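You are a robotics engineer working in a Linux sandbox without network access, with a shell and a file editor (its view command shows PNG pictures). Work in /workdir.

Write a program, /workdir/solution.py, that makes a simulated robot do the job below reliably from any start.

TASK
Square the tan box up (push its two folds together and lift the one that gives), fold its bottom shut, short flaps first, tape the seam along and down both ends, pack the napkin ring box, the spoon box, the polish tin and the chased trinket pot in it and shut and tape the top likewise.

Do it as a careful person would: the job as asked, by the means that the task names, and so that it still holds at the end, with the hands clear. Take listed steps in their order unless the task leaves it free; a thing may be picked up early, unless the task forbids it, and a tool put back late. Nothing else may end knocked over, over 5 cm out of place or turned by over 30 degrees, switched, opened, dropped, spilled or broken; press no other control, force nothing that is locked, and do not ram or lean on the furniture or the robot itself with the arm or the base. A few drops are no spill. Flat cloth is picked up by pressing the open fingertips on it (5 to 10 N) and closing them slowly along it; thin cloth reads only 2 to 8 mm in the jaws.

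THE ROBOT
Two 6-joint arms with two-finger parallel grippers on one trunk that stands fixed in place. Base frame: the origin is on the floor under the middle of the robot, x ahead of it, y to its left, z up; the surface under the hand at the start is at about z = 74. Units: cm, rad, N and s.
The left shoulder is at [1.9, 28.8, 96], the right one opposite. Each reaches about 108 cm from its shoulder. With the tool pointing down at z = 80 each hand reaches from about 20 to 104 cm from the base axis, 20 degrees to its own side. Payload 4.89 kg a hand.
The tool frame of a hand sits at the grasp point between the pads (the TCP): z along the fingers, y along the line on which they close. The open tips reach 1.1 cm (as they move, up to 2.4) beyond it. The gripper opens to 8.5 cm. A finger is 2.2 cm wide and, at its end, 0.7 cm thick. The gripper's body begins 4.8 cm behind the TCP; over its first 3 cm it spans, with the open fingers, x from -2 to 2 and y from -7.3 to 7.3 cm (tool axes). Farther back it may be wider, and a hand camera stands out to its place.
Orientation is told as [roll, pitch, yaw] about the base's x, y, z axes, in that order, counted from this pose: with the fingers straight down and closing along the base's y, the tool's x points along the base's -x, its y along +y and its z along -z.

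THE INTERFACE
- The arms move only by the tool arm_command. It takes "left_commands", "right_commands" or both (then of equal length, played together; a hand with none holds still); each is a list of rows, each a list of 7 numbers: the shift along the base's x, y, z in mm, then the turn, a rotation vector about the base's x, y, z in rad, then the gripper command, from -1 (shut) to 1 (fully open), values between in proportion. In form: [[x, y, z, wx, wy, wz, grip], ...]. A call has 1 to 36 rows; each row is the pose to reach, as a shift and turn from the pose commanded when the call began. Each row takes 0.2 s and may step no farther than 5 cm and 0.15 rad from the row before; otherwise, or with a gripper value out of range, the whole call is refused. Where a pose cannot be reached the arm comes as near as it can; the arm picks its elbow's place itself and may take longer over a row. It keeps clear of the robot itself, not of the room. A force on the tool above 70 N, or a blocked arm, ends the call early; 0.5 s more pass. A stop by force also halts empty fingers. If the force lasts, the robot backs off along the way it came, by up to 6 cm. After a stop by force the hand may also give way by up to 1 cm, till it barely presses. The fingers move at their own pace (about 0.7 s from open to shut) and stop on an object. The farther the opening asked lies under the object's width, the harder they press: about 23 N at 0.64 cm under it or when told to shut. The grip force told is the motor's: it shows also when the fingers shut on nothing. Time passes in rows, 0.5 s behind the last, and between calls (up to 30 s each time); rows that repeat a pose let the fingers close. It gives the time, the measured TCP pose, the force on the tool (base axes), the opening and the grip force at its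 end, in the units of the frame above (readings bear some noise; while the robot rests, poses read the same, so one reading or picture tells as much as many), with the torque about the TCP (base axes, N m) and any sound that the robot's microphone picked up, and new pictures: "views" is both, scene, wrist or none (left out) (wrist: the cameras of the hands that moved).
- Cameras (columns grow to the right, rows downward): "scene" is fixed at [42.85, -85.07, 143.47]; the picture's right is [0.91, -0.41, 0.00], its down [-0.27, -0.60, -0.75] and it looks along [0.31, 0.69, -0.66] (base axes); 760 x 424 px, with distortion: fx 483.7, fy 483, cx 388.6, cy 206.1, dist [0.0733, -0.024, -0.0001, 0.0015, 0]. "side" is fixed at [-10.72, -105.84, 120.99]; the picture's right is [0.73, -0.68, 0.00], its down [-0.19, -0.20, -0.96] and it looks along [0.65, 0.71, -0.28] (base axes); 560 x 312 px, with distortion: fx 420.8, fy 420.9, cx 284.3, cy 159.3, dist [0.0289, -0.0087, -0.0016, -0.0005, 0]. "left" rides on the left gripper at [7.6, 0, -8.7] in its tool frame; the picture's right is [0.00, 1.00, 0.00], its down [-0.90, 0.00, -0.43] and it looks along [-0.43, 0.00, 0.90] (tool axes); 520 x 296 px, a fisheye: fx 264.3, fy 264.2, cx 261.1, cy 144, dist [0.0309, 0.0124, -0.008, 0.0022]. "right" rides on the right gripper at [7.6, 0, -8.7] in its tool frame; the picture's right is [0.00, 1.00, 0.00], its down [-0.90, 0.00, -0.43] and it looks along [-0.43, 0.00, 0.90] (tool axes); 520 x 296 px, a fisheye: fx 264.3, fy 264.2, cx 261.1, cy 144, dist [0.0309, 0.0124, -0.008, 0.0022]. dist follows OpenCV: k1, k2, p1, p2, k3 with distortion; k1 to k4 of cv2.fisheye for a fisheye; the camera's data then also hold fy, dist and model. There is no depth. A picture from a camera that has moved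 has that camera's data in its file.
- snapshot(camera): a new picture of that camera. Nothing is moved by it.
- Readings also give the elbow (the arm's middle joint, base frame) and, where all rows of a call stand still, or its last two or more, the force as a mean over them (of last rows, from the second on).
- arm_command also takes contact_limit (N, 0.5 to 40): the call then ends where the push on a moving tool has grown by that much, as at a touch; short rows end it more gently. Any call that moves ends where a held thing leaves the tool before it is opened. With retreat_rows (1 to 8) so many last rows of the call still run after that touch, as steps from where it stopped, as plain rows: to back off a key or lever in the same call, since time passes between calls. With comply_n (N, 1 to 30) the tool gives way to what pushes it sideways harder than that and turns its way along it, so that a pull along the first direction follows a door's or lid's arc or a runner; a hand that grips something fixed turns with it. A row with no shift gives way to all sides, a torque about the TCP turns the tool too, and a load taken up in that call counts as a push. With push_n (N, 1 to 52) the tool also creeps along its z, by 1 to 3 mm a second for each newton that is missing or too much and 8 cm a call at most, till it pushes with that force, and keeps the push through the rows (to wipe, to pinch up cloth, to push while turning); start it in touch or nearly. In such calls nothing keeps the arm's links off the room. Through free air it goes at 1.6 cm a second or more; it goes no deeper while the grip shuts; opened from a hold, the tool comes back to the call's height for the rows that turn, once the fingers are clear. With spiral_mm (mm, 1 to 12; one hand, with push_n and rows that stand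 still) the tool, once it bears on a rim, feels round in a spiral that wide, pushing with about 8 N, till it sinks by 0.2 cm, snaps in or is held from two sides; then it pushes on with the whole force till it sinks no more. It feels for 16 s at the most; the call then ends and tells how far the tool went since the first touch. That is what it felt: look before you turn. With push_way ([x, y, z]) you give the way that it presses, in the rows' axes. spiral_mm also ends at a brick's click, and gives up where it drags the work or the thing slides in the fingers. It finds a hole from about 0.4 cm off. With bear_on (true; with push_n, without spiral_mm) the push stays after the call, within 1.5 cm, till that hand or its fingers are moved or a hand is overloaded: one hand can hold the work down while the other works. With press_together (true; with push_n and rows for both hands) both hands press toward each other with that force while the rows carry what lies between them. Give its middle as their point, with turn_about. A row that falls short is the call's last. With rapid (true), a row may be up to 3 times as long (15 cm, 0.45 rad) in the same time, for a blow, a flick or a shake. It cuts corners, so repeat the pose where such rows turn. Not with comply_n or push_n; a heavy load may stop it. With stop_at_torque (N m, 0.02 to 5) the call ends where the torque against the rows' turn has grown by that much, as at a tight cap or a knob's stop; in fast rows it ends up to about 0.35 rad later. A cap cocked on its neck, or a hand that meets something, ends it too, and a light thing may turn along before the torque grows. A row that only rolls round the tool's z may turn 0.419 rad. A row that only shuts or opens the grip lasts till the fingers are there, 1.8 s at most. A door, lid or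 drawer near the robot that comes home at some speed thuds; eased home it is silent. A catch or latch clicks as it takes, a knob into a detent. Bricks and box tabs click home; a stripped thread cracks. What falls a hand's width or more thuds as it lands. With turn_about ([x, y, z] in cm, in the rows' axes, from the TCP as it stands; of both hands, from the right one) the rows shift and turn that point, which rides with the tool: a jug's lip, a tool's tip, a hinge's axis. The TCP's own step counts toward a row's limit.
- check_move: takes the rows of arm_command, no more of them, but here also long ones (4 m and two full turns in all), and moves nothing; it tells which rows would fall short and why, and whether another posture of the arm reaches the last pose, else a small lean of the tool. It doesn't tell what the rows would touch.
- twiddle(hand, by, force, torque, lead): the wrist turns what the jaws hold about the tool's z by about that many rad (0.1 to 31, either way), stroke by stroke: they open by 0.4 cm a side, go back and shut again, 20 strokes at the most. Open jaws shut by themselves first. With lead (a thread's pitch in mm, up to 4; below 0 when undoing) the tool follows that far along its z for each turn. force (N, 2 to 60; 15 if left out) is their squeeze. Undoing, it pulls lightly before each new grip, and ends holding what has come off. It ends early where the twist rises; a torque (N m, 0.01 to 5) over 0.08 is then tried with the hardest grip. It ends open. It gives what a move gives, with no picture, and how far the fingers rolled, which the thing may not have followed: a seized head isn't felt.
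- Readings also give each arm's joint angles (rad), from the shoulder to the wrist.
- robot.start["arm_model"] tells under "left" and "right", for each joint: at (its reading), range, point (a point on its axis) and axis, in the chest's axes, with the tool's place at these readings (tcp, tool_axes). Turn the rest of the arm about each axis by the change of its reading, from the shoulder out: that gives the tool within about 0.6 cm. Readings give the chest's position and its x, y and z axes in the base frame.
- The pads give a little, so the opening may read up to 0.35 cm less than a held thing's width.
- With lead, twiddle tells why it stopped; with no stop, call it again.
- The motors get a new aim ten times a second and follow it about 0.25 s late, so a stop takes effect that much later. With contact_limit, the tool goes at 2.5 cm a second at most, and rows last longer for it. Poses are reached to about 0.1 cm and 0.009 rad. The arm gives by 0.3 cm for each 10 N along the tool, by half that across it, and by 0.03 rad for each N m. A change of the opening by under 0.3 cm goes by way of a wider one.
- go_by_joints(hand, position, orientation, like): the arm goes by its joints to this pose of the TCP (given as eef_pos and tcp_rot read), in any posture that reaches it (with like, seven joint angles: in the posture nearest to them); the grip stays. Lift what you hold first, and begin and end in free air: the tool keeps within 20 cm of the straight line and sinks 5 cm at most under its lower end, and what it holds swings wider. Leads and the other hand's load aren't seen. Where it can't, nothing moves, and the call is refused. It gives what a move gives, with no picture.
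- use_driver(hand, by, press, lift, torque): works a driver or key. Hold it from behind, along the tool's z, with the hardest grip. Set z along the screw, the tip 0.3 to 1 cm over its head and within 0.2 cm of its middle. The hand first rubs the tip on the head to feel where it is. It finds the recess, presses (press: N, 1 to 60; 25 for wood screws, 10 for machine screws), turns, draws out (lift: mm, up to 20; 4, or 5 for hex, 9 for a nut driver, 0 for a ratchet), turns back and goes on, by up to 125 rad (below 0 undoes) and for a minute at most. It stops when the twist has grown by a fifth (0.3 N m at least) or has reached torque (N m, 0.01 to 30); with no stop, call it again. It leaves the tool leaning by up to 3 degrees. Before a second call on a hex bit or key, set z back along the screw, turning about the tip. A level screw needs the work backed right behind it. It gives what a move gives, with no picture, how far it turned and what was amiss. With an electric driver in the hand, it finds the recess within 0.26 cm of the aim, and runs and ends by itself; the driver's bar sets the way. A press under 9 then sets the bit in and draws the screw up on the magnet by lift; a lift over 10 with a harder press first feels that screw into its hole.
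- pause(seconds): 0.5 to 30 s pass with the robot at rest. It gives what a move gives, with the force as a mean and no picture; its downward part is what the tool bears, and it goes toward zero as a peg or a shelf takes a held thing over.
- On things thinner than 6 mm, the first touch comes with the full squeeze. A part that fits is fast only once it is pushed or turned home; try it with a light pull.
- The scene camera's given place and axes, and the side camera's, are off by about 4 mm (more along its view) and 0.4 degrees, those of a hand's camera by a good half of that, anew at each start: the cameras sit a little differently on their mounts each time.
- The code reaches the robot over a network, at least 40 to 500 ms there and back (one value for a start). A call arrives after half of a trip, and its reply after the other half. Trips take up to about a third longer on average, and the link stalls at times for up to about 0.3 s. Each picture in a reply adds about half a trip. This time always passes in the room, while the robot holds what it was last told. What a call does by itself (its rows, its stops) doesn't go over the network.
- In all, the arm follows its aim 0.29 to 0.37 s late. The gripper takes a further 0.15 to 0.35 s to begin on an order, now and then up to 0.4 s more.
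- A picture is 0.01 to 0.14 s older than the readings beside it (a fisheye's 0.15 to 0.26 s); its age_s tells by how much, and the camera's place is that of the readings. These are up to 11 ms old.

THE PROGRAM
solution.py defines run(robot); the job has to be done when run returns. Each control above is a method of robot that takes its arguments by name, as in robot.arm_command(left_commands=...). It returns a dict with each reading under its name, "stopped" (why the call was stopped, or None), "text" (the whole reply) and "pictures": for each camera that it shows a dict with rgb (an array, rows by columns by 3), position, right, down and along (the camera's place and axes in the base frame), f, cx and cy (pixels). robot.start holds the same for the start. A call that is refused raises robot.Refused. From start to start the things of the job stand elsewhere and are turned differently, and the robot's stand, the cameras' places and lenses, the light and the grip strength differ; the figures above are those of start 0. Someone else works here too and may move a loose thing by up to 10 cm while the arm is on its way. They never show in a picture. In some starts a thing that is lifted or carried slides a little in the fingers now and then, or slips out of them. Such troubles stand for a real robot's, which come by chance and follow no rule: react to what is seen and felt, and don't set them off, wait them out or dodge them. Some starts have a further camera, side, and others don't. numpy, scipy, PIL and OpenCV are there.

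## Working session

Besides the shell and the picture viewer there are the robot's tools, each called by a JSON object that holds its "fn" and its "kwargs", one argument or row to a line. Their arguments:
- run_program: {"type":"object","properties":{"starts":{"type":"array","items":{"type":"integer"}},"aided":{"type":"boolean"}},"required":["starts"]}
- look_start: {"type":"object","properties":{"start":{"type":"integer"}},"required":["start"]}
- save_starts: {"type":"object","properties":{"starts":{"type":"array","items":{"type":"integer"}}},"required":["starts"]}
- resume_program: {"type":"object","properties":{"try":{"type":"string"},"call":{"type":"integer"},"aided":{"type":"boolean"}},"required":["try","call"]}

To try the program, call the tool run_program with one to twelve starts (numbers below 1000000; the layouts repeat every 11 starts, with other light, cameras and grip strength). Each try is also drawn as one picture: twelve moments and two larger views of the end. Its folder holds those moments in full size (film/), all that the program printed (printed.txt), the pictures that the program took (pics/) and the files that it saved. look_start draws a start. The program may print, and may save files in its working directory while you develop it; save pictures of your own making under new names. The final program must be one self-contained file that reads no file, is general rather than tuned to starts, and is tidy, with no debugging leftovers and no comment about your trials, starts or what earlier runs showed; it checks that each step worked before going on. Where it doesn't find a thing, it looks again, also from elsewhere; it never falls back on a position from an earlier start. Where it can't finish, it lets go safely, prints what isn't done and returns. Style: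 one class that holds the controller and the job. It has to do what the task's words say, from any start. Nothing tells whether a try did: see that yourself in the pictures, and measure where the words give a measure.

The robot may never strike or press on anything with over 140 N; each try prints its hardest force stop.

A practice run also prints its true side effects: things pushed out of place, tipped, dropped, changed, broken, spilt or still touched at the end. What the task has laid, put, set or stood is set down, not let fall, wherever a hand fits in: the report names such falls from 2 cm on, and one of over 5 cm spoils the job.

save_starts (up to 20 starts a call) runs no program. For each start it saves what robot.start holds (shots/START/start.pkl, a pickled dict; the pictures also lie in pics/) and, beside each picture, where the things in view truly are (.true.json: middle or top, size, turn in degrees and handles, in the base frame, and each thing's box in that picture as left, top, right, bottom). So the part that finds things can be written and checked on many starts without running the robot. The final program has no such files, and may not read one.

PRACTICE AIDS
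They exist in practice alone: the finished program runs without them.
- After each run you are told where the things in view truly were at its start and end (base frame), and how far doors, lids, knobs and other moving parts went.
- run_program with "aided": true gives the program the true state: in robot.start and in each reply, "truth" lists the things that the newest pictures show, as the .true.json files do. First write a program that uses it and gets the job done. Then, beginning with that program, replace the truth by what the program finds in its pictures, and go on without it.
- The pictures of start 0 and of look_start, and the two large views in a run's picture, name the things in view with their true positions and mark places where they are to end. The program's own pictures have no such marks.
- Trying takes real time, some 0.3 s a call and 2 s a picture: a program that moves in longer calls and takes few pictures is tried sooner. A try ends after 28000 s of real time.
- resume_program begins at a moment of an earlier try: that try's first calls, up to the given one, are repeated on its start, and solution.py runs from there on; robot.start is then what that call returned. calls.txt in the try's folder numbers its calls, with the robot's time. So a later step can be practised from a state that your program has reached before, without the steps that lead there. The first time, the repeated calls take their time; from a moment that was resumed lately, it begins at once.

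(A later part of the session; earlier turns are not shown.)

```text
truly, at the start (base frame, cm): tan box middle [76.5, -2.5, 74.2], turned -90.0 degrees; napkin ring box middle [79.1, 32.4, 76.2], turned 133.0 degrees; tan box inside top [71.5, -2.5, 81.8], turned -90.0 degrees; spoon box middle [65.6, 31.2, 75.3], turned 130.0 degrees; polish tin middle [75.6, 16.8, 75.5], turned 123.0 degrees; chased trinket pot middle [95.1, 10.9, 75.9], turned -151.0 degrees; tan box back bottom flap middle [67.1, -17.5, 75.1], turned to 0.0 degrees (shut 90.0, open 0.0); tan box right bottom flap middle [67.5, -21.0, 74.4], turned to -0.0 degrees (shut 90.0, open 0.0); tan box back wall middle [76.5, -17.5, 75.1], turned to 178.0 degrees (shut 90.0, open 0.0); tan box back top flap middle [85.9, -17.5, 75.1], turned to 0.0 degrees (shut 90.0, open 0.0); tan box front bottom flap middle [67.1, -2.5, 74.2], turned to 0.0 degrees (shut 90.0, open 0.0); tan box left bottom flap middle [67.5, 1.0, 74.8], turned to 0.0 degrees (shut 90.0, open 0.0); blue tape gun middle [78.9, -43.6, 76.9], turned 10.0 degrees; tan box left wall middle [76.5, 1.0, 74.8], turned to 2.0 degrees (shut 90.0, open 0.0); tan box front top flap middle [85.9, -2.5, 74.2], turned to 0.0 degrees (shut 90.0, open 0.0); tan box left top flap middle [85.5, 1.0, 74.8], turned to 0.0 degrees (shut 90.0, open 0.0)
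truly, at the end (base frame, cm): tan box middle [77.8, -4.1, 79.7], turned -38.0 degrees; napkin ring box middle [70.0, -12.9, 76.9], turned -37.0 degrees; tan box inside top [73.1, -10.1, 74.8], turned -38.0 degrees; spoon box middle [76.5, -9.0, 76.0], turned 139.0 degrees; polish tin middle [69.0, -3.8, 76.2], turned -80.0 degrees; chased trinket pot middle [77.0, -17.0, 76.6], turned -173.0 degrees; tan box left top flap middle [67.0, -5.6, 84.7], turned to 92.8 degrees (shut 90.0, open 0.0); tan box right top flap middle [78.8, -14.4, 84.9], turned to 90.4 degrees (shut 90.0, open 0.0); tan box left wall middle [64.0, -3.1, 79.7], turned to 91.8 degrees (shut 90.0, open 0.0); tan box back top flap middle [70.3, -12.9, 85.3], turned to 90.3 degrees (shut 90.0, open 0.0); tan box front top flap middle [75.4, -7.1, 85.3], turned to 90.3 degrees (shut 90.0, open 0.0); tan box right wall middle [81.7, -16.9, 79.7], turned to 91.8 degrees (shut 90.0, open 0.0); blue tape gun middle [78.3, -44.0, 76.9], turned 9.0 degrees; tan box back wall middle [67.9, -15.9, 79.7], turned to 88.2 degrees (shut 90.0, open 0.0); tan box left bottom flap middle [67.0, -5.6, 74.5], turned to 89.7 degrees (shut 90.0, open 0.0); tan box right bottom flap middle [78.8, -14.4, 74.5], turned to 89.7 degrees (shut 90.0, open 0.0)
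truly, parts that move: tan box back bottom flap turns from 90 (shut) to 0 (open) degrees: 0 at the start, 0 to 90.5 on the way, 90 at the end; tan box right bottom flap turns from 90 (shut) to 0 (open) degrees: -0 at the start, -0 to 151.6 on the way, 89.7 at the end; tan box back wall turns from 90 (shut) to 0 (open) degrees: 178 at the start, 45 to 178 on the way, 88.2 at the end; tan box back top flap turns from 90 (shut) to 0 (open) degrees: 0 at the start, 0 to 90.4 on the way, 90.3 at the end; tan box front bottom flap turns from 90 (shut) to 0 (open) degrees: 0 at the start, -0.1 to 90.4 on the way, 90 at the end; tan box left bottom flap turns from 90 (shut) to 0 (open) degrees: 0 at the start, 0 to 161 on the way, 89.7 at the end; tan box left wall turns from 90 (shut) to 0 (open) degrees: 2 at the start, 2 to 135 on the way, 91.8 at the end; tan box front top flap turns from 90 (shut) to 0 (open) degrees: 0 at the start, 0 to 90.4 on the way, 90.3 at the end
The box is packed, and taped at the bottom and the top.

start 52: the program ran to its end; ended at 993 s after 391 calls; force stops 0; side effects: none; picture: runs/052_start52/film.png
truly, at the start (base frame, cm): tan box middle [75.8, -21.1, 74.2], turned -94.0 degrees; napkin ring box middle [102.1, -3.0, 76.2], turned -158.0 degrees; tan box inside top [70.9, -20.7, 81.8], turned -94.0 degrees; spoon box middle [88.2, 7.2, 75.3], turned 161.0 degrees; polish tin middle [71.3, 4.8, 75.5], turned -92.0 degrees; chased trinket pot middle [85.9, -3.5, 75.9], turned 14.0 degrees; tan box back bottom flap middle [65.3, -35.3, 75.1], turned to 0.0 degrees (shut 90.0, open 0.0); tan box right bottom flap middle [65.5, -38.8, 74.4], turned to -0.0 degrees (shut 90.0, open 0.0); tan box back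 wall middle [74.7, -36.0, 75.1], turned to 178.0 degrees (shut 90.0, open 0.0); tan box front bottom flap middle [66.4, -20.4, 74.2], turned to 0.0 degrees (shut 90.0, open 0.0); tan box right wall middle [74.4, -39.5, 74.4], turned to 2.0 degrees (shut 90.0, open 0.0); tan box left bottom flap middle [67.1, -16.9, 74.8], turned to 0.0 degrees (shut 90.0, open 0.0); tan box left wall middle [76.1, -17.6, 74.8], turned to 2.0 degrees (shut 90.0, open 0.0); tan box back top flap middle [84.0, -36.7, 75.1], turned to 0.0 degrees (shut 90.0, open 0.0); tan box right top flap middle [83.4, -40.2, 74.4], turned to -0.0 degrees (shut 90.0, open 0.0); tan box front top flap middle [85.2, -21.8, 74.2], turned to 0.0 degrees (shut 90.0, open 0.0)
truly, at the end (base frame, cm): tan box middle [79.1, -4.9, 79.7], turned -37.0 degrees; napkin ring box middle [71.2, -13.7, 76.9], turned 144.0 degrees; tan box inside top [74.5, -11.0, 74.8], turned -37.0 degrees; spoon box middle [77.6, -9.5, 76.0], turned 141.0 degrees; polish tin middle [69.5, -4.5, 76.2], turned 65.0 degrees; chased trinket pot middle [78.5, -17.7, 76.6], turned -10.0 degrees; tan box left top flap middle [68.4, -6.6, 84.9], turned to 90.0 degrees (shut 90.0, open 0.0); tan box right top flap middle [80.3, -15.3, 84.9], turned to 90.0 degrees (shut 90.0, open 0.0); tan box left wall middle [65.4, -4.2, 79.7], turned to 91.0 degrees (shut 90.0, open 0.0); tan box back top flap middle [72.0, -13.9, 85.3], turned to 90.2 degrees (shut 90.0, open 0.0); tan box front top flap middle [76.8, -7.9, 85.3], turned to 90.3 degrees (shut 90.0, open 0.0); tan box right wall middle [83.3, -17.6, 79.7], turned to 91.0 degrees (shut 90.0, open 0.0); tan box back wall middle [69.7, -17.0, 79.7], turned to 89.0 degrees (shut 90.0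, open 0.0); leaflet middle [107.4, -34.2, 87.3], turned -88.0 degrees; tan box left bottom flap middle [68.4, -6.6, 74.5], turned to 89.7 degrees (shut 90.0, open 0.0); tan box back bottom flap middle [72.0, -13.9, 74.2], turned to 90.0 degrees (shut 90.0, open 0.0)
truly, parts that move: tan box back bottom flap turns from 90 (shut) to 0 (open) degrees: 0 at the start, 0 to 90.8 on the way, 90 at the end; tan box right bottom flap turns from 90 (shut) to 0 (open) degrees: -0 at the start, -0 to 152 on the way, 89.7 at the end; tan box back wall turns from 90 (shut) to 0 (open) degrees: 178 at the start, 45 to 178 on the way, 89 at the end; tan box front bottom flap turns from 90 (shut) to 0 (open) degrees: 0 at the start, -0.1 to 90.6 on the way, 90 at the end; tan box right wall turns from 90 (shut) to 0 (open) degrees: 2 at the start, 2 to 135 on the way, 91 at the end; tan box left bottom flap turns from 90 (shut) to 0 (open) degrees: 0 at the start, 0 to 166.7 on the way, 89.7 at the end; tan box left wall turns from 90 (shut) to 0 (open) degrees: 2 at the start, 2 to 135 on the way, 91 at the end; tan box back top flap turns from 90 (shut) to 0 (open) degrees: 0 at the start, 0 to 90.3 on the way, 90.2 at the end
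The box is packed, and taped at the bottom and the top.

start 53: the program ran to its end; ended at 950 s after 355 calls; force stops 0; side effects: none; picture: runs/052_start53/film.png
truly, at the start (base frame, cm): tan box middle [81.5, -12.5, 74.2], turned -90.0 degrees; napkin ring box middle [92.8, 5.6, 76.2], turned -109.0 degrees; tan box inside top [76.5, -12.5, 81.8], turned -90.0 degrees; spoon box middle [73.9, 26.4, 75.3], turned 142.0 degrees; polish tin middle [85.1, 23.8, 75.5], turned 87.0 degrees; chased trinket pot middle [72.3, 2.1, 75.9], turned 171.0 degrees; tan box back bottom flap middle [72.1, -27.5, 75.1], turned to 0.0 degrees (shut 90.0, open 0.0); tan box right bottom flap middle [72.5, -31.0, 74.4], turned to -0.0 degrees (shut 90.0, open 0.0); tan box left bottom flap middle [72.5, -9.0, 74.8], turned to 0.0 degrees (shut 90.0, open 0.0); tan box front bottom flap middle [72.1, -12.5, 74.2], turned to 0.0 degrees (shut 90.0, open 0.0); tan box back wall middle [81.5, -27.5, 75.1], turned to 178.0 degrees (shut 90.0, open 0.0); tan box right wall middle [81.5, -31.0, 74.4], turned to 2.0 degrees (shut 90.0, open 0.0); tan box left wall middle [81.5, -9.0, 74.8], turned to 2.0 degrees (shut 90.0, open 0.0)
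truly, at the end (base frame, cm): tan box middle [78.7, -4.8, 79.7], turned -38.0 degrees; napkin ring box middle [71.7, -13.4, 76.9], turned 142.0 degrees; tan box inside top [74.0, -10.9, 74.8], turned -38.0 degrees; spoon box middle [77.5, -9.7, 76.0], turned 138.0 degrees; polish tin middle [69.6, -4.7, 76.2], turned -132.0 degrees; chased trinket pot middle [78.4, -18.1, 76.6], turned 149.0 degrees; tan box left top flap middle [68.4, -6.4, 84.9], turned to 90.6 degrees (shut 90.0, open 0.0); tan box right top flap middle [79.9, -15.6, 84.9], turned to 90.2 degrees (shut 90.0, open 0.0); tan box left wall middle [65.3, -4.2, 79.7], turned to 88.5 degrees (shut 90.0, open 0.0); tan box front top flap middle [76.4, -7.8, 85.3], turned to 90.3 degrees (shut 90.0, open 0.0); tan box back top flap middle [71.9, -14.2, 85.3], turned to 90.2 degrees (shut 90.0, open 0.0); tan box right wall middle [83.0, -17.8, 79.7], turned to 88.5 degrees (shut 90.0, open 0.0); tan box back wall middle [69.6, -17.2, 79.7], turned to 91.5 degrees (shut 90.0, open 0.0); tan box left bottom flap middle [68.4, -6.4, 74.5], turned to 89.7 degrees (shut 90.0, open 0.0); blue tape gun middle [83.3, -53.8, 76.9], turned 9.0 degrees; tan box right bottom flap middle [79.9, -15.6, 74.5], turned to 89.7 degrees (shut 90.0, open 0.0)
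truly, parts that move: tan box back bottom flap turns from 90 (shut) to 0 (open) degrees: 0 at the start, 0 to 90.6 on the way, 90 at the end; tan box right bottom flap turns from 90 (shut) to 0 (open) degrees: -0 at the start, -0 to 161.3 on the way, 89.7 at the end; tan box left bottom flap turns from 90 (shut) to 0 (open) degrees: 0 at the start, 0 to 158.5 on the way, 89.7 at the end; tan box front bottom flap turns from 90 (shut) to 0 (open) degrees: 0 at the start, -0.1 to 90.6 on the way, 90 at the end; tan box back wall turns from 90 (shut) to 0 (open) degrees: 178 at the start, 45 to 178 on the way, 91.5 at the end; tan box right wall turns from 90 (shut) to 0 (open) degrees: 2 at the start, 2 to 135 on the way, 88.5 at the end; tan box left wall turns from 90 (shut) to 0 (open) degrees: 2 at the start, 2 to 135 on the way, 88.5 at the end; tan box left top flap turns from 90 (shut) to 0 (open) degrees: 0 at the start, 0 to 150.8 on the way, 90.6 at the end
The box is packed, and taped at the bottom and the top.

start 54: the program ran to its end; ended at 958 s after 335 calls; force stops 0; side effects: none; picture: runs/052_start54/film.png
truly, at the start (base frame, cm): tan box middle [79.2, -6.0, 74.2], turned -75.0 degrees; napkin ring box middle [96.1, 35.7, 76.2], turned 145.0 degrees; tan box inside top [74.4, -7.3, 81.8], turned -75.0 degrees; spoon box middle [78.9, 12.0, 75.3], turned 179.0 degrees; polish tin middle [77.0, 41.2, 75.5], turned -23.0 degrees; chased trinket pot middle [87.7, 20.8, 75.9], turned 177.0 degrees; tan box back bottom flap middle [74.1, -22.9, 75.1], turned to 0.0 degrees (shut 90.0, open 0.0); tan box right bottom flap middle [75.4, -26.2, 74.4], turned to -0.0 degrees (shut 90.0, open 0.0); tan box back wall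 middle [83.1, -20.4, 75.1], turned to 178.0 degrees (shut 90.0, open 0.0); tan box right wall middle [84.1, -23.8, 74.4], turned to 2.0 degrees (shut 90.0, open 0.0); tan box front bottom flap middle [70.1, -8.4, 74.2], turned to 0.0 degrees (shut 90.0, open 0.0); tan box left bottom flap middle [69.6, -4.9, 74.8], turned to 0.0 degrees (shut 90.0, open 0.0); tan box back top flap middle [92.2, -17.9, 75.1], turned to 0.0 degrees (shut 90.0, open 0.0); tan box left wall middle [78.2, -2.6, 74.8], turned to 2.0 degrees (shut 90.0, open 0.0); blue tape gun middle [81.9, -47.2, 76.9], turned 25.0 degrees; tan box front top flap middle [88.2, -3.5, 74.2], turned to 0.0 degrees (shut 90.0, open 0.0)
truly, at the end (base frame, cm): tan box middle [78.5, -4.9, 79.7], turned -39.0 degrees; napkin ring box middle [71.2, -12.5, 76.9], turned 141.0 degrees; tan box inside top [73.7, -10.9, 74.8], turned -39.0 degrees; spoon box middle [77.6, -9.3, 76.0], turned 136.0 degrees; polish tin middle [69.0, -3.7, 76.2], turned 102.0 degrees; chased trinket pot middle [77.8, -18.0, 76.6], turned 134.0 degrees; tan box left top flap middle [68.1, -6.2, 84.9], turned to 90.6 degrees (shut 90.0, open 0.0); tan box right top flap middle [79.4, -15.6, 84.9], turned to 90.3 degrees (shut 90.0, open 0.0); tan box left wall middle [65.1, -3.9, 79.7], turned to 89.1 degrees (shut 90.0, open 0.0); tan box front top flap middle [76.1, -7.9, 85.3], turned to 90.3 degrees (shut 90.0, open 0.0); tan box back top flap middle [71.4, -14.0, 85.3], turned to 90.2 degrees (shut 90.0, open 0.0); tan box right wall middle [82.4, -18.0, 79.7], turned to 89.1 degrees (shut 90.0, open 0.0); blue tape gun middle [82.1, -47.3, 76.9], turned 25.0 degrees; tan box back wall middle [69.0, -17.0, 79.7], turned to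 90.9 degrees (shut 90.0, open 0.0); tan box left bottom flap middle [68.1, -6.2, 74.5], turned to 89.7 degrees (shut 90.0, open 0.0); tan box right bottom flap middle [79.4, -15.6, 74.5], turned to 89.7 degrees (shut 90.0, open 0.0)
truly, parts that move: tan box back bottom flap turns from 90 (shut) to 0 (open) degrees: 0 at the start, 0 to 90.7 on the way, 90 at the end; tan box right bottom flap turns from 90 (shut) to 0 (open) degrees: -0 at the start, -0 to 166.8 on the way, 89.7 at the end; tan box back wall turns from 90 (shut) to 0 (open) degrees: 178 at the start, 45 to 178 on the way, 90.9 at the end; tan box right wall turns from 90 (shut) to 0 (open) degrees: 2 at the start, 2 to 135 on the way, 89.1 at the end; tan box front bottom flap turns from 90 (shut) to 0 (open) degrees: 0 at the start, -0.2 to 90.6 on the way, 90 at the end; tan box left bottom flap turns from 90 (shut) to 0 (open) degrees: 0 at the start, 0 to 146.5 on the way, 89.7 at the end; tan box back top flap turns from 90 (shut) to 0 (open) degrees: 0 at the start, -1.4 to 90.4 on the way, 90.2 at the end; tan box left wall turns from 90 (shut) to 0 (open) degrees: 2 at the start, 2 to 135 on the way, 89.1 at the end
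The box is packed, and taped at the bottom and the top.

start 55: the program ran to its end; ended at 984 s after 399 calls; force stops 1, the hardest at 70 N; side effects: none; picture: runs/052_start55/film.png
truly, at the start (base frame, cm): tan box middle [86.0, -28.5, 74.2], turned -118.0 degrees; napkin ring box middle [66.2, -5.4, 76.2], turned 68.0 degrees; tan box inside top [81.6, -26.2, 81.8], turned -118.0 degrees; spoon box middle [86.0, -3.7, 75.3], turned -119.0 degrees; polish tin middle [73.1, 17.5, 75.5], turned 70.0 degrees; chased trinket pot middle [85.9, 13.8, 75.9], turned -24.0 degrees; tan box back bottom flap middle [70.7, -37.3, 75.1], turned to 0.0 degrees (shut 90.0, open 0.0); tan box right bottom flap middle [69.3, -40.6, 74.4], turned to -0.0 degrees (shut 90.0, open 0.0); tan box back wall middle [78.9, -41.8, 75.1], turned to 178.0 degrees (shut 90.0, open 0.0); tan box right wall middle [77.3, -44.9, 74.4], turned to 2.0 degrees (shut 90.0, open 0.0); tan box front bottom flap middle [77.7, -24.1, 74.2], turned to 0.0 degrees (shut 90.0, open 0.0); tan box left bottom flap middle [79.7, -21.2, 74.8], turned to 0.0 degrees (shut 90.0, open 0.0); tan box right top flap middle [85.2, -49.1, 74.4], turned to -0.0 degrees (shut 90.0, open 0.0); tan box back top flap middle [87.2, -46.2, 75.1], turned to 0.0 degrees (shut 90.0, open 0.0); tan box left wall middle [87.6, -25.4, 74.8], turned to 2.0 degrees (shut 90.0, open 0.0)
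truly, at the end (base frame, cm): tan box middle [77.8, -5.4, 79.7], turned -37.0 degrees; napkin ring box middle [70.3, -14.7, 76.9], turned 143.0 degrees; tan box inside top [73.2, -11.6, 74.8], turned -37.0 degrees; spoon box middle [76.6, -10.1, 76.0], turned 141.0 degrees; polish tin middle [68.6, -5.2, 76.2], turned -131.0 degrees; chased trinket pot middle [77.6, -18.2, 76.6], turned -60.0 degrees; tan box left top flap middle [66.9, -7.1, 84.9], turned to 90.0 degrees (shut 90.0, open 0.0); tan box right top flap middle [78.9, -15.7, 84.9], turned to 90.0 degrees (shut 90.0, open 0.0); tan box left wall middle [64.0, -4.7, 79.7], turned to 92.0 degrees (shut 90.0, open 0.0); tan box back top flap middle [70.4, -14.3, 85.3], turned to 90.2 degrees (shut 90.0, open 0.0); tan box front top flap middle [75.5, -8.5, 85.3], turned to 90.3 degrees (shut 90.0, open 0.0); tan box right wall middle [81.9, -18.1, 79.7], turned to 92.0 degrees (shut 90.0, open 0.0); tan box back wall middle [68.1, -17.4, 79.7], turned to 88.0 degrees (shut 90.0, open 0.0); tan box left bottom flap middle [66.9, -7.1, 74.5], turned to 89.7 degrees (shut 90.0, open 0.0); tan box right bottom flap middle [78.9, -15.7, 74.5], turned to 89.7 degrees (shut 90.0, open 0.0); tan box back bottom flap middle [70.4, -14.3, 74.2], turned to 90.0 degrees (shut 90.0, open 0.0)
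truly, parts that move: tan box back bottom flap turns from 90 (shut) to 0 (open) degrees: 0 at the start, 0 to 90.6 on the way, 90 at the end; tan box right bottom flap turns from 90 (shut) to 0 (open) degrees: -0 at the start, -0.1 to 151.8 on the way, 89.7 at the end; tan box back wall turns from 90 (shut) to 0 (open) degrees: 178 at the start, 45 to 178 on the way, 88 at the end; tan box right wall turns from 90 (shut) to 0 (open) degrees: 2 at the start, 2 to 135 on the way, 92 at the end; tan box front bottom flap turns from 90 (shut) to 0 (open) degrees: 0 at the start, -0.1 to 90.4 on the way, 90 at the end; tan box left bottom flap turns from 90 (shut) to 0 (open) degrees: 0 at the start, 0 to 167.7 on the way, 89.7 at the end; tan box right top flap turns from 90 (shut) to 0 (open) degrees: -0 at the start, -0.1 to 146.7 on the way, 90 at the end; tan box back top flap turns from 90 (shut) to 0 (open) degrees: 0 at the start, 0 to 90.3 on the way, 90.2 at the end
Trying again, because the tan box is not to be seen.
Trying again, because a hand ran into something.
The box is packed, and taped at the bottom and the top.
```

```bash
cd /workdir && ls runs | tail -15 && grep -n "TROUBLE" runs/052_start55/log.txt; cat runs/052_start55/printed.txt | head -50; wc -l src/*.py
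```

```text
051_start41
051_start42
051_start43
051_start44
052_start45
052_start46
052_start47
052_start48
052_start49
052_start50
052_start51
052_start52
052_start53
052_start54
052_start55
82:!!! TROUBLE the tan box is not to be seen
92:!!! TROUBLE a hand ran into something
Trying again, because the tan box is not to be seen.
Trying again, because a hand ran into something.
The box is packed, and taped at the bottom and the top.
  435 src/a_head.py
 1114 src/b_job.py
   66 src/c_dev.py
 1615 total
```

```bash
cd /workdir && cat src/a_head.py
```

```text
"""Squares up a flat carton, tapes its bottom, packs four things in it and tapes its top.

Lengths are in cm, angles in degrees and forces in N, in the base frame. A shape is a list
of convex parts, each given by its corners; a place is [x, y, yaw, ...] on the table.
"""
import re
from collections import namedtuple
from functools import lru_cache, partial
from itertools import combinations, product

import cv2
import numpy as np
from scipy.optimize import minimize
from scipy.spatial import ConvexHull
from scipy.spatial.transform import Rotation

Pose = namedtuple("Pose", "at axes gap")
View = namedtuple("View", "eye axes colours light free")

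X, Y, Z = np.eye(3)
DOWN = np.diag([-1.0, 1.0, -1.0])
LEFT, RIGHT = "left", "right"
SIDE = {LEFT: 1, RIGHT: -1}
TABLE = 74.0
OPEN = 8.5
GIVE = 0.033
CAMERA = np.array([7.6, 0, -8.7])
FOCAL, WIDTH, HEIGHT = 264.0, 800, 400
UPPER_ARM, FOREARM = 42.5, 39.2
JOINT_LOW = np.array([-2.9, -1.6, 0.3, -1.08, 0.3, -2.98])
JOINT_HIGH = np.array([2.9, 1.9, 2.8, 4.7, 2.84, 2.98])
CELL = 0.5
GRID = np.dstack(np.mgrid[45:125:CELL, -95:65:CELL])

# The carton: half its length and width between the middles of its walls, and its card.
HALF_LONG, HALF_WIDE, WALL, FLAP, CARD = 11.18, 7.65, 11.2, 7.55, 0.35
HALF_TUBE = WALL / 2 + FLAP
HIGH_RIM, LOW_RIM, FLOOR = WALL + FLAP, WALL + 0.15, 2 * CARD
FLAT, LEVEL = 2.0, 88.0
FOLD_STIFFNESS = 13.0

# The tape gun as it lies: x from the middle of its handle to the roller, z up.
GUN_HEIGHT = 2.9
ON_ROLL, HANDLE_RISE = -90, 22
GUN_GRIP = np.array([4.4, 0.0, 0.4, 44.0])
GUN_SKEWS = (0, 4, -4, 8, -8, 12, -12)
GUN_TWIST = 0.00042
GUN_ROLL = np.array([12.95, 2.8, 0])
GUN_ROLL_GRIP = GUN_ROLL - (1.4, 3.4, 0)
GUN_ROLLER = np.array([23.5, -3.3, 0])
ROLLER_RADIUS, TAPE_TAIL = 1.2, 5.5
TAPING_PLACE = np.array([0.0, -4.0, 52.0])

BOX, GUN, LEAFLET = "tan box", "tape gun", "leaflet"
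NAPKIN, SPOON, TIN, POT = "napkin ring box", "spoon box", "polish tin", "chased trinket pot"
SIZE = {NAPKIN: (10.0, 4.8, 4.4), SPOON: (12.5, 4.4, 2.6), TIN: (5.4, 5.4, 3.0), POT: (5.4, 5.4, 3.8)}
ROUND = (TIN, POT)
COLOUR = {NAPKIN: "red", SPOON: "blue", TIN: "tin", POT: "metal"}
PACKING_PITCH = {NAPKIN: -8, SPOON: -8, TIN: 20, POT: 20}
APPROACH, PLUNGE = 9.0, 20.5

# Each item's place in the box (across, along, yaw), in the order that leaves room for the hand.
BERTH = {POT: (-3.4, -7.8, -90), SPOON: (3.0, -2.5, -90), TIN: (2.6, 7.4, 90), NAPKIN: (-4.1, 0.4, 90)}


def unit(vector):
    return vector / np.linalg.norm(vector)


def turn(axis, angle):
    return cv2.Rodrigues(axis * np.radians(angle))[0]


def sin(angle):
    return np.sin(np.radians(angle))


def cos(angle):
    return np.cos(np.radians(angle))


def ramp(value, zero, one):
    return np.clip((value - zero) / (one - zero), 0, 1)


def point(place, height=0.0):
    """The point at a height over a place on the table."""
    return np.array([place[0], place[1], TABLE + height])


def block(*spans):
    return np.array(list(product(*spans)), float)


def drum(radius, *heights):
    return np.array([[radius * cos(a), radius * sin(a), z] for a in range(0, 360, 15) for z in heights])


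def placed(parts, place):
    axes, origin = turn(Z, place[2]), point(place)
    return [part @ axes.T + origin for part in parts]


def carried(parts, pose):
    return [part @ pose.axes.T + pose.at for part in parts]


def sheet(start, end, half):
    """A piece of card from one line to another; half is half of such a line."""
    out = unit(np.cross(end - start, half)) * CARD / 2
    return np.array([edge + i * half + j * out for edge in (start, end) for i in (-1, 1) for j in (-1, 1)])


def tube_shape(place):
    """The carton lying on a long wall; place[3] is how far its end walls have risen."""
    rise = 2 * HALF_WIDE * (Z * sin(place[3]) - Y * cos(place[3]))
    left, right = (Y * side * HALF_LONG + Z * CARD / 2 for side in (1, -1))
    layer = Z * CARD * max(cos(place[3]), 0)
    walls = ((left, right), (right, right + rise), (left + layer, left + rise + layer),
             (left + rise + layer, right + rise + layer))
    return placed([sheet(*wall, X * HALF_TUBE) for wall in walls], place)


def box_shape(place, rim):
    """The standing carton; place[3:] is its skew and the folds of its left, right, far and near flap."""
    across = turn(Z, place[3]) @ X
    body = block((-1, 1), (-1, 1), (0, 1)) @ [across * (HALF_WIDE + CARD / 2), Y * (HALF_LONG + CARD / 2), Z * rim]
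    parts = [body]
    ends = [(Y * side, HALF_LONG, across * (HALF_WIDE - CARD), rim - CARD) for side in (1, -1)]
    sides = [(across * side, HALF_WIDE, Y * (HALF_LONG - CARD / 2), rim) for side in (1, -1)]
    for (out, offset, half, height), fold in zip(ends + sides, place[4:]):
        hinge = out * offset + Z * height
        parts.append(sheet(hinge, hinge + FLAP * (Z * cos(fold) - out * sin(fold)), half))
    return placed(parts, place)


def item_parts(name):
    length, width, height = SIZE[name]
    if name in ROUND:
        return [drum(width / 2, 0, height)]
    return [block((-length / 2, length / 2), (-width / 2, width / 2), (0, height))]


def item_face(name):
    """What shows of an item: the pot's side mirrors the table, so only its lid does."""
    if name == POT:
        return [np.vstack([drum(2.65, 3.25), drum(1.5, 3.8)])]
    return [drum(2.7, 0.4, 3.0)] if name == TIN else item_parts(name)


def gun_blue():
    return [block((-6, 7.2), (-1.1, 1.1), (-1.5, 1.5)), drum(3.7, 2.5) + GUN_ROLL]


def gun_parts():
    """The handle, the roll, the frame and the head with the roller."""
    frame = [block(span, (-4.5, 0), (-2.9, 2.9)) for span in ((7, 20), (20, 24.7))]
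    return [gun_blue()[0], drum(5.5, -2.4, 2.4) + GUN_ROLL, *frame]


@lru_cache(maxsize=None)
def gun_rest(roll):
    """The gun's axes and height on the table when it is rolled about its handle, from 0 (flat) to ON_ROLL."""
    axes = turn(Y, -HANDLE_RISE * roll / ON_ROLL) @ turn(X, roll)
    return axes, -(np.vstack(gun_parts()) @ axes[2]).min()


def lying_gun(parts, place):
    """The gun on the table; place[3] is its roll."""
    axes, height = gun_rest(place[3])
    return placed([part @ axes.T + Z * height for part in parts], place)


def held_gun(parts, pose, grip):
    """The gun in a hand; grip is the TCP's place in the gun's frame and the fingers' pitch toward the roller."""
    return carried([(part - grip[:3]) @ facing(180, -grip[3]) for part in parts], pose)


def leaflet_parts():
    return [np.vstack([block((-9.7, 9.7), (-21, 21), (0,)), block((0,), (-21, 21), (26.5,))])]


def leaflet_foot():
    return [np.vstack([block((-9.7,), (-21, 21), (0,)), block((-7.5,), (-21, 21), (6,))])]


def tip_reach(gap):
    """How far the fingertips stand beyond the TCP."""
    return float(np.interp(gap, [0, 2, 4, 6, 7.5, 8.5], [2.42, 2.38, 2.2, 1.87, 1.47, 1.1]))


def hand_parts(gap):
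    """The gripper in its tool frame: pads, links and knuckles, then palm, body, plug and camera."""
    tip, inner = tip_reach(gap), gap / 2
    swing = 39 - 5.2 * gap
    knuckle = block((-2, 2), (0, 3.8 + 3.17 * cos(swing)), np.array([-9, -7.6]) + 3.17 * sin(swing))
    pad = block((-1.1, 1.1), (inner, inner + 1.35), (tip - 3.8, tip - 0.5))
    finger = [np.vstack([pad, block((-1.1, 1.1), (inner, inner + 0.75), (tip,))]),
              block((-1.9, 1.9), (inner, inner + 3.1), (tip - 6.5, tip - 3.6)),
              np.vstack([knuckle, block((-2, 2), (inner + 3.1,), (tip - 4.8,)), block((-2, 2), (0, 3.8), (-9.3,))])]
    body = [block((-2, 2), (-2, 2), (-9, -4.8)), drum(3.8, -22, -7),
            block((-5.4, -3), (-2, 2), (-12.3, -8.4)), block((3, 10), (-2, 2), (-11.8, -8.4))]
    return finger + [part * [1, -1, 1] for part in finger] + body


def project(view, points):
    local = (points - view.eye) @ view.axes
    return FOCAL * local[..., :2] / np.maximum(local[..., 2:], 0.5) + (WIDTH / 2, HEIGHT / 2)


def outline(view, parts, grow=0):
    """The mask of the pixels that a shape covers."""
    mask = np.zeros((HEIGHT, WIDTH), np.uint8)
    for part in parts:
        cv2.fillConvexPoly(mask, cv2.convexHull(np.int32(project(view, part) * 16)), 1, shift=4)
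    return cv2.dilate(mask, np.ones((2 * grow + 1,) * 2, np.uint8)) if grow else mask


def sample(view, image, points):
    """The values of an image at an array of points, zero outside it."""
    pixels = np.float32(project(view, points))
    values = cv2.remap(np.float32(image), pixels.reshape(-1, *pixels.shape[-2:]), None, cv2.INTER_LINEAR)
    return values.reshape(points.shape[:-1] + image.shape[2:])


def grid_at(height):
    """The grid over the table, at a height."""
    return np.dstack([GRID, np.full(GRID.shape[:2], TABLE + height)])


def disc_mean(image, inner, outer):
    """The mean of a map of the grid over a ring around each cell."""
    cells = int(outer / CELL)
    radius = np.hypot(*np.mgrid[-cells:cells + 1, -cells:cells + 1]) * CELL
    kernel = np.float32((radius >= inner) & (radius <= outer))
    return cv2.filter2D(image, -1, kernel / kernel.sum())


def straightened(picture):
    """A fisheye picture as a pinhole camera would take it, and the mask of its valid pixels."""
    lens = np.array([[picture["f"], 0, picture["cx"]], [0, picture["fy"], picture["cy"]], [0, 0, 1]])
    pinhole = np.array([[FOCAL, 0, WIDTH / 2], [0, FOCAL, HEIGHT / 2], [0, 0, 1]])
    maps = cv2.fisheye.initUndistortRectifyMap(lens, np.array(picture["dist"], float), np.eye(3), pinhole,
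                                               (WIDTH, HEIGHT), cv2.CV_32F)
    rgb = cv2.GaussianBlur(np.float32(picture["rgb"]), (0, 0), 0.9)
    valid = cv2.remap(np.ones(rgb.shape[:2], np.uint8), *maps, cv2.INTER_NEAREST)
    return cv2.remap(rgb, *maps, cv2.INTER_LINEAR, borderMode=cv2.BORDER_REPLICATE), valid


def colour_classes(tint):
    """How much each pixel looks like each material; tint is log red/green, blue/green and light over the wood's."""
    red, blue, light = np.moveaxis(tint, -1, 0)
    warm, cool = red + blue / 2, blue - red / 2
    not_wood = ramp(warm, -0.025, -0.075)
    green = ramp(warm, -0.25, -0.45) * ramp(blue, 0.1, 0)
    cream = ramp(warm, -0.08, -0.16) * ramp(light - np.minimum(cv2.blur(light, (71, 71)), 0), 0.3, 0.55)
    sheen = cool + 0.15 * light
    ground = cv2.morphologyEx(cv2.blur(sheen, (31, 31)), cv2.MORPH_OPEN, np.ones((1, 81), np.uint8))
    return {"wood": ramp(abs(warm), 0.09, 0.05) * ramp(abs(cool), 0.3, 0.22),
            "card": not_wood * ramp(cool, 0.12, 0.02) * ramp(red, -0.3, -0.2),
            "orange": ramp(cool, -0.25, -0.45),
            "red": ramp(warm, 0.1, 0.3),
            "blue": ramp(blue, 0.2, 0.36) * ramp(red, -0.2, -0.34),
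            "green": green,
            "tin": np.maximum(green, cream),
            "metal": ramp(warm, -0.04, -0.1) * ramp(cool, 0, 0.08),
            "gleam": ramp(sheen - ground, 0.1, 0.18),
            "paper": not_wood * ramp(light, -0.4, 0)}


def evidence(view, colour, hidden=()):
    """An image that is 1 where the colour is, -1 where it is not and 0 where something else may hide it."""
    return (2 * view.colours[colour] - 1) * (view.free > outline(view, hidden, 2))


def blob(proofs, height, inner, outer, region=1):
    """Where in a region of the grid the evidence best fills a disc at a height, with little in a ring around it."""
    votes = [sample(view, proof, grid_at(height)) for view, proof in proofs]
    filled = np.float32(np.clip(np.sum(votes, axis=0) / np.maximum(np.count_nonzero(votes, axis=0), 1), 0, 1))
    score = region * (disc_mean(filled, 0, inner) - 2 * disc_mean(filled, outer, outer + 1.5))
    return GRID[np.unravel_index(score.argmax(), score.shape)]


def fit(proofs, shape, guesses, steps):
    """The parameters at which a shape best covers the evidence in some views; a step of 0 fixes one."""
    steps = np.array(steps, float)
    basis = np.diag(steps)[steps > 0]

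    def cost(shift, origin):
        parts = shape(origin + shift @ basis)
        masks = [outline(view, parts) for view, _ in proofs]
        return -sum(cv2.mean(proof, mask)[0] * cv2.countNonZero(mask) for (_, proof), mask in zip(proofs, masks))

    def descend(origin, scale, tolerance):
        simplex = np.vstack([np.zeros(len(basis)), np.eye(len(basis)) * scale])
        found = minimize(cost, simplex[0], (origin,), "Nelder-Mead",
                         options={"initial_simplex": simplex, "xatol": tolerance, "fatol": np.inf})
        return found.fun, origin + found.x @ basis

    best = min((descend(np.array(guess, float), 1, 0.2) for guess in guesses), key=lambda found: found[0])[1]
    for scale in (-0.6, 0.3):
        best = descend(best, scale, 0.02)[1]
    return best


def contrast(proofs, parts):
    """How well a shape stands out in the evidence, from 0 to 1: its inside against the band around it."""
    inside, around = [], []
    for view, proof in proofs:
        mask = outline(view, parts)
        inside.append(proof[(mask > 0) & (proof != 0)])
        around.append(proof[(outline(view, parts, 7) > outline(view, parts, 2)) & (proof != 0)])
    inside, around = np.concatenate(inside), np.concatenate(around)
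    return (inside.mean() - around.mean()) / 2 if min(len(inside), len(around)) > 60 else 0.0


def skin(parts, spacing):
    """Points along the edges and face diagonals of a shape."""
    points = []
    for part in parts:
        for triangle in ConvexHull(part).simplices:
            for a, b in combinations(part[np.sort(triangle)], 2):
                points.append(np.linspace(a, b, 2 + int(np.linalg.norm(a - b) / spacing)))
    return np.unique(np.vstack(points).round(2), axis=0)


@lru_cache(maxsize=None)
def hand_skin(gap):
    return skin(hand_parts(gap), 3.0)


def faces(parts):
    return [ConvexHull(part).equations for part in parts]


def clearance(points, solids):
    """The least distance of points from convex solids, each given by its faces; below 0 inside."""
    return min((np.min(np.max(points @ solid[:, :3].T + solid[:, 3], axis=1)) for solid in solids), default=np.inf)


def facing(yaw, pitch=0.0, roll=0.0):
    """Tool axes with the camera looking along yaw, and the fingers swung from straight down that way by pitch."""
    return turn(Z, yaw) @ turn(X, roll) @ turn(Y, -pitch) @ DOWN


def shifted(pose, shift, gap=None):
    return Pose(pose.at + shift, pose.axes, pose.gap if gap is None else gap)


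def raised(way, height):
    return {hand: shifted(pose, Z * height) for hand, pose in way.items()}


def touching(axes, gap, spot, normal=Z):
    """The pose in which the fingertips just touch a surface around a spot."""
    stand_off = 1.1 * abs(axes[:, 0] @ normal) + (gap / 2 + 0.7) * abs(axes[:, 1] @ normal)
    return Pose(spot + normal * stand_off - axes[:, 2] * tip_reach(gap), axes, gap)


def lookout(eye, yaw, pitch):
    axes = facing(yaw, pitch)
    return Pose(np.array(eye, float) - axes @ CAMERA, axes, OPEN)


def forearm_end(hand, pose):
    """Points on the underside of the wrist link that juts out sideways to the forearm."""
    pan, lift, elbow, nod = arm_joints(hand, pose)[:4]
    out, sideways, _ = turn(Z, -SIDE[hand] * np.degrees(pan)).T
    link = np.cos(lift + elbow - nod) * out - np.sin(lift + elbow - nod) * Z
    middle = pose.at - 24.2 * pose.axes[:, 2] - 10 * link
    return middle + block((-2, 2), (-3, 4, 11, 18), (-6,)) @ [out, sideways * SIDE[hand], Z]


def arm_joints(hand, pose):
    """The six joint angles (rad) for a pose, those of the left arm mirrored; None if it is out of reach."""
    mirror = np.diag([1.0, -SIDE[hand], 1.0])
    across, closing, along = (mirror @ pose.axes @ mirror).T
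    wrist = mirror @ pose.at - 24.2 * along - (6, -42, 96)
    pan = np.arctan2(wrist[1], wrist[0]) - np.arcsin(13.4 / max(np.hypot(*wrist[:2]), 13.4))
    out = np.array([np.cos(pan), np.sin(pan), 0])
    tilt = np.arctan2(-along @ out, -along[2])
    link = np.cos(tilt) * out - np.sin(tilt) * Z
    far, high = (wrist - 10 * link) @ out, wrist[2] - 10 * link[2]
    bend = (far ** 2 + high ** 2 - UPPER_ARM ** 2 - FOREARM ** 2) / (2 * UPPER_ARM * FOREARM)
    if abs(bend) > 1:
        return None
    elbow = np.arccos(bend)
    lift = np.arctan2(far, high) - np.arctan2(FOREARM * np.sin(elbow), UPPER_ARM + FOREARM * bend)
    nod = (lift + elbow - tilt + 1.335) % (2 * np.pi) - 1.335
    return np.array([pan, lift, elbow, nod, np.arccos(along[1] * out[0] - along[0] * out[1]),
                     np.arctan2(closing @ link, -across @ link)])


def reaches(hand, *poses):
    for pose in poses:
        joints = arm_joints(hand, pose)
        if joints is None or np.any(joints < JOINT_LOW) or np.any(joints > JOINT_HIGH):
            return False
    return True


def within_reach(hand, pose):
    """The pose, drawn toward the shoulder as far as the arm needs it."""
    inward = unit(np.array([6, 42 * SIDE[hand], pose.at[2]]) - pose.at)
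    nearer = (shifted(pose, inward * back) for back in range(0, 20, 2))
    return next((choice for choice in nearer if reaches(hand, choice)), pose)


def has_room(hand, poses, solids, least):
    """Whether a hand reaches some poses and keeps a least distance from solids there."""
    for pose in reversed(poses):
        if not reaches(hand, pose):
            return False
        points = np.vstack(carried([hand_skin(round(pose.gap, 1))], pose) + [forearm_end(hand, pose)])
        if min(clearance(points, solids), 4 * (points[:, 2].min() - TABLE)) <= least:
            return False
    return True


def sweep(hand, start, end):
    """The motion between two poses as a function of 0..1, and its angle; it rolls the way that the wrist can."""
    axis = np.cross(start.axes[:, 2], end.axes[:, 2]) + 1e-12
    swing = np.degrees(np.arctan2(np.linalg.norm(axis), start.axes[:, 2] @ end.axes[:, 2]))
    rest = (turn(unit(axis), swing) @ start.axes).T @ end.axes
    roll = np.degrees(np.arctan2(rest[1, 0], rest[0, 0]))

    def between(part):
        axes = turn(unit(axis), swing * part) @ start.axes @ turn(Z, roll * part)
        return Pose(start.at + (end.at - start.at) * part, axes, end.gap)

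    if abs(roll) > 3:
        joints = [arm_joints(hand, between(part)) for part in np.linspace(0, 1, 9)]
        wrist = [angles[5] for angles in joints if angles is not None] or [0.0]
        roll -= SIDE[hand] * np.degrees(wrist[-1] - np.unwrap(wrist)[-1])
    return between, np.hypot(swing, roll)
```

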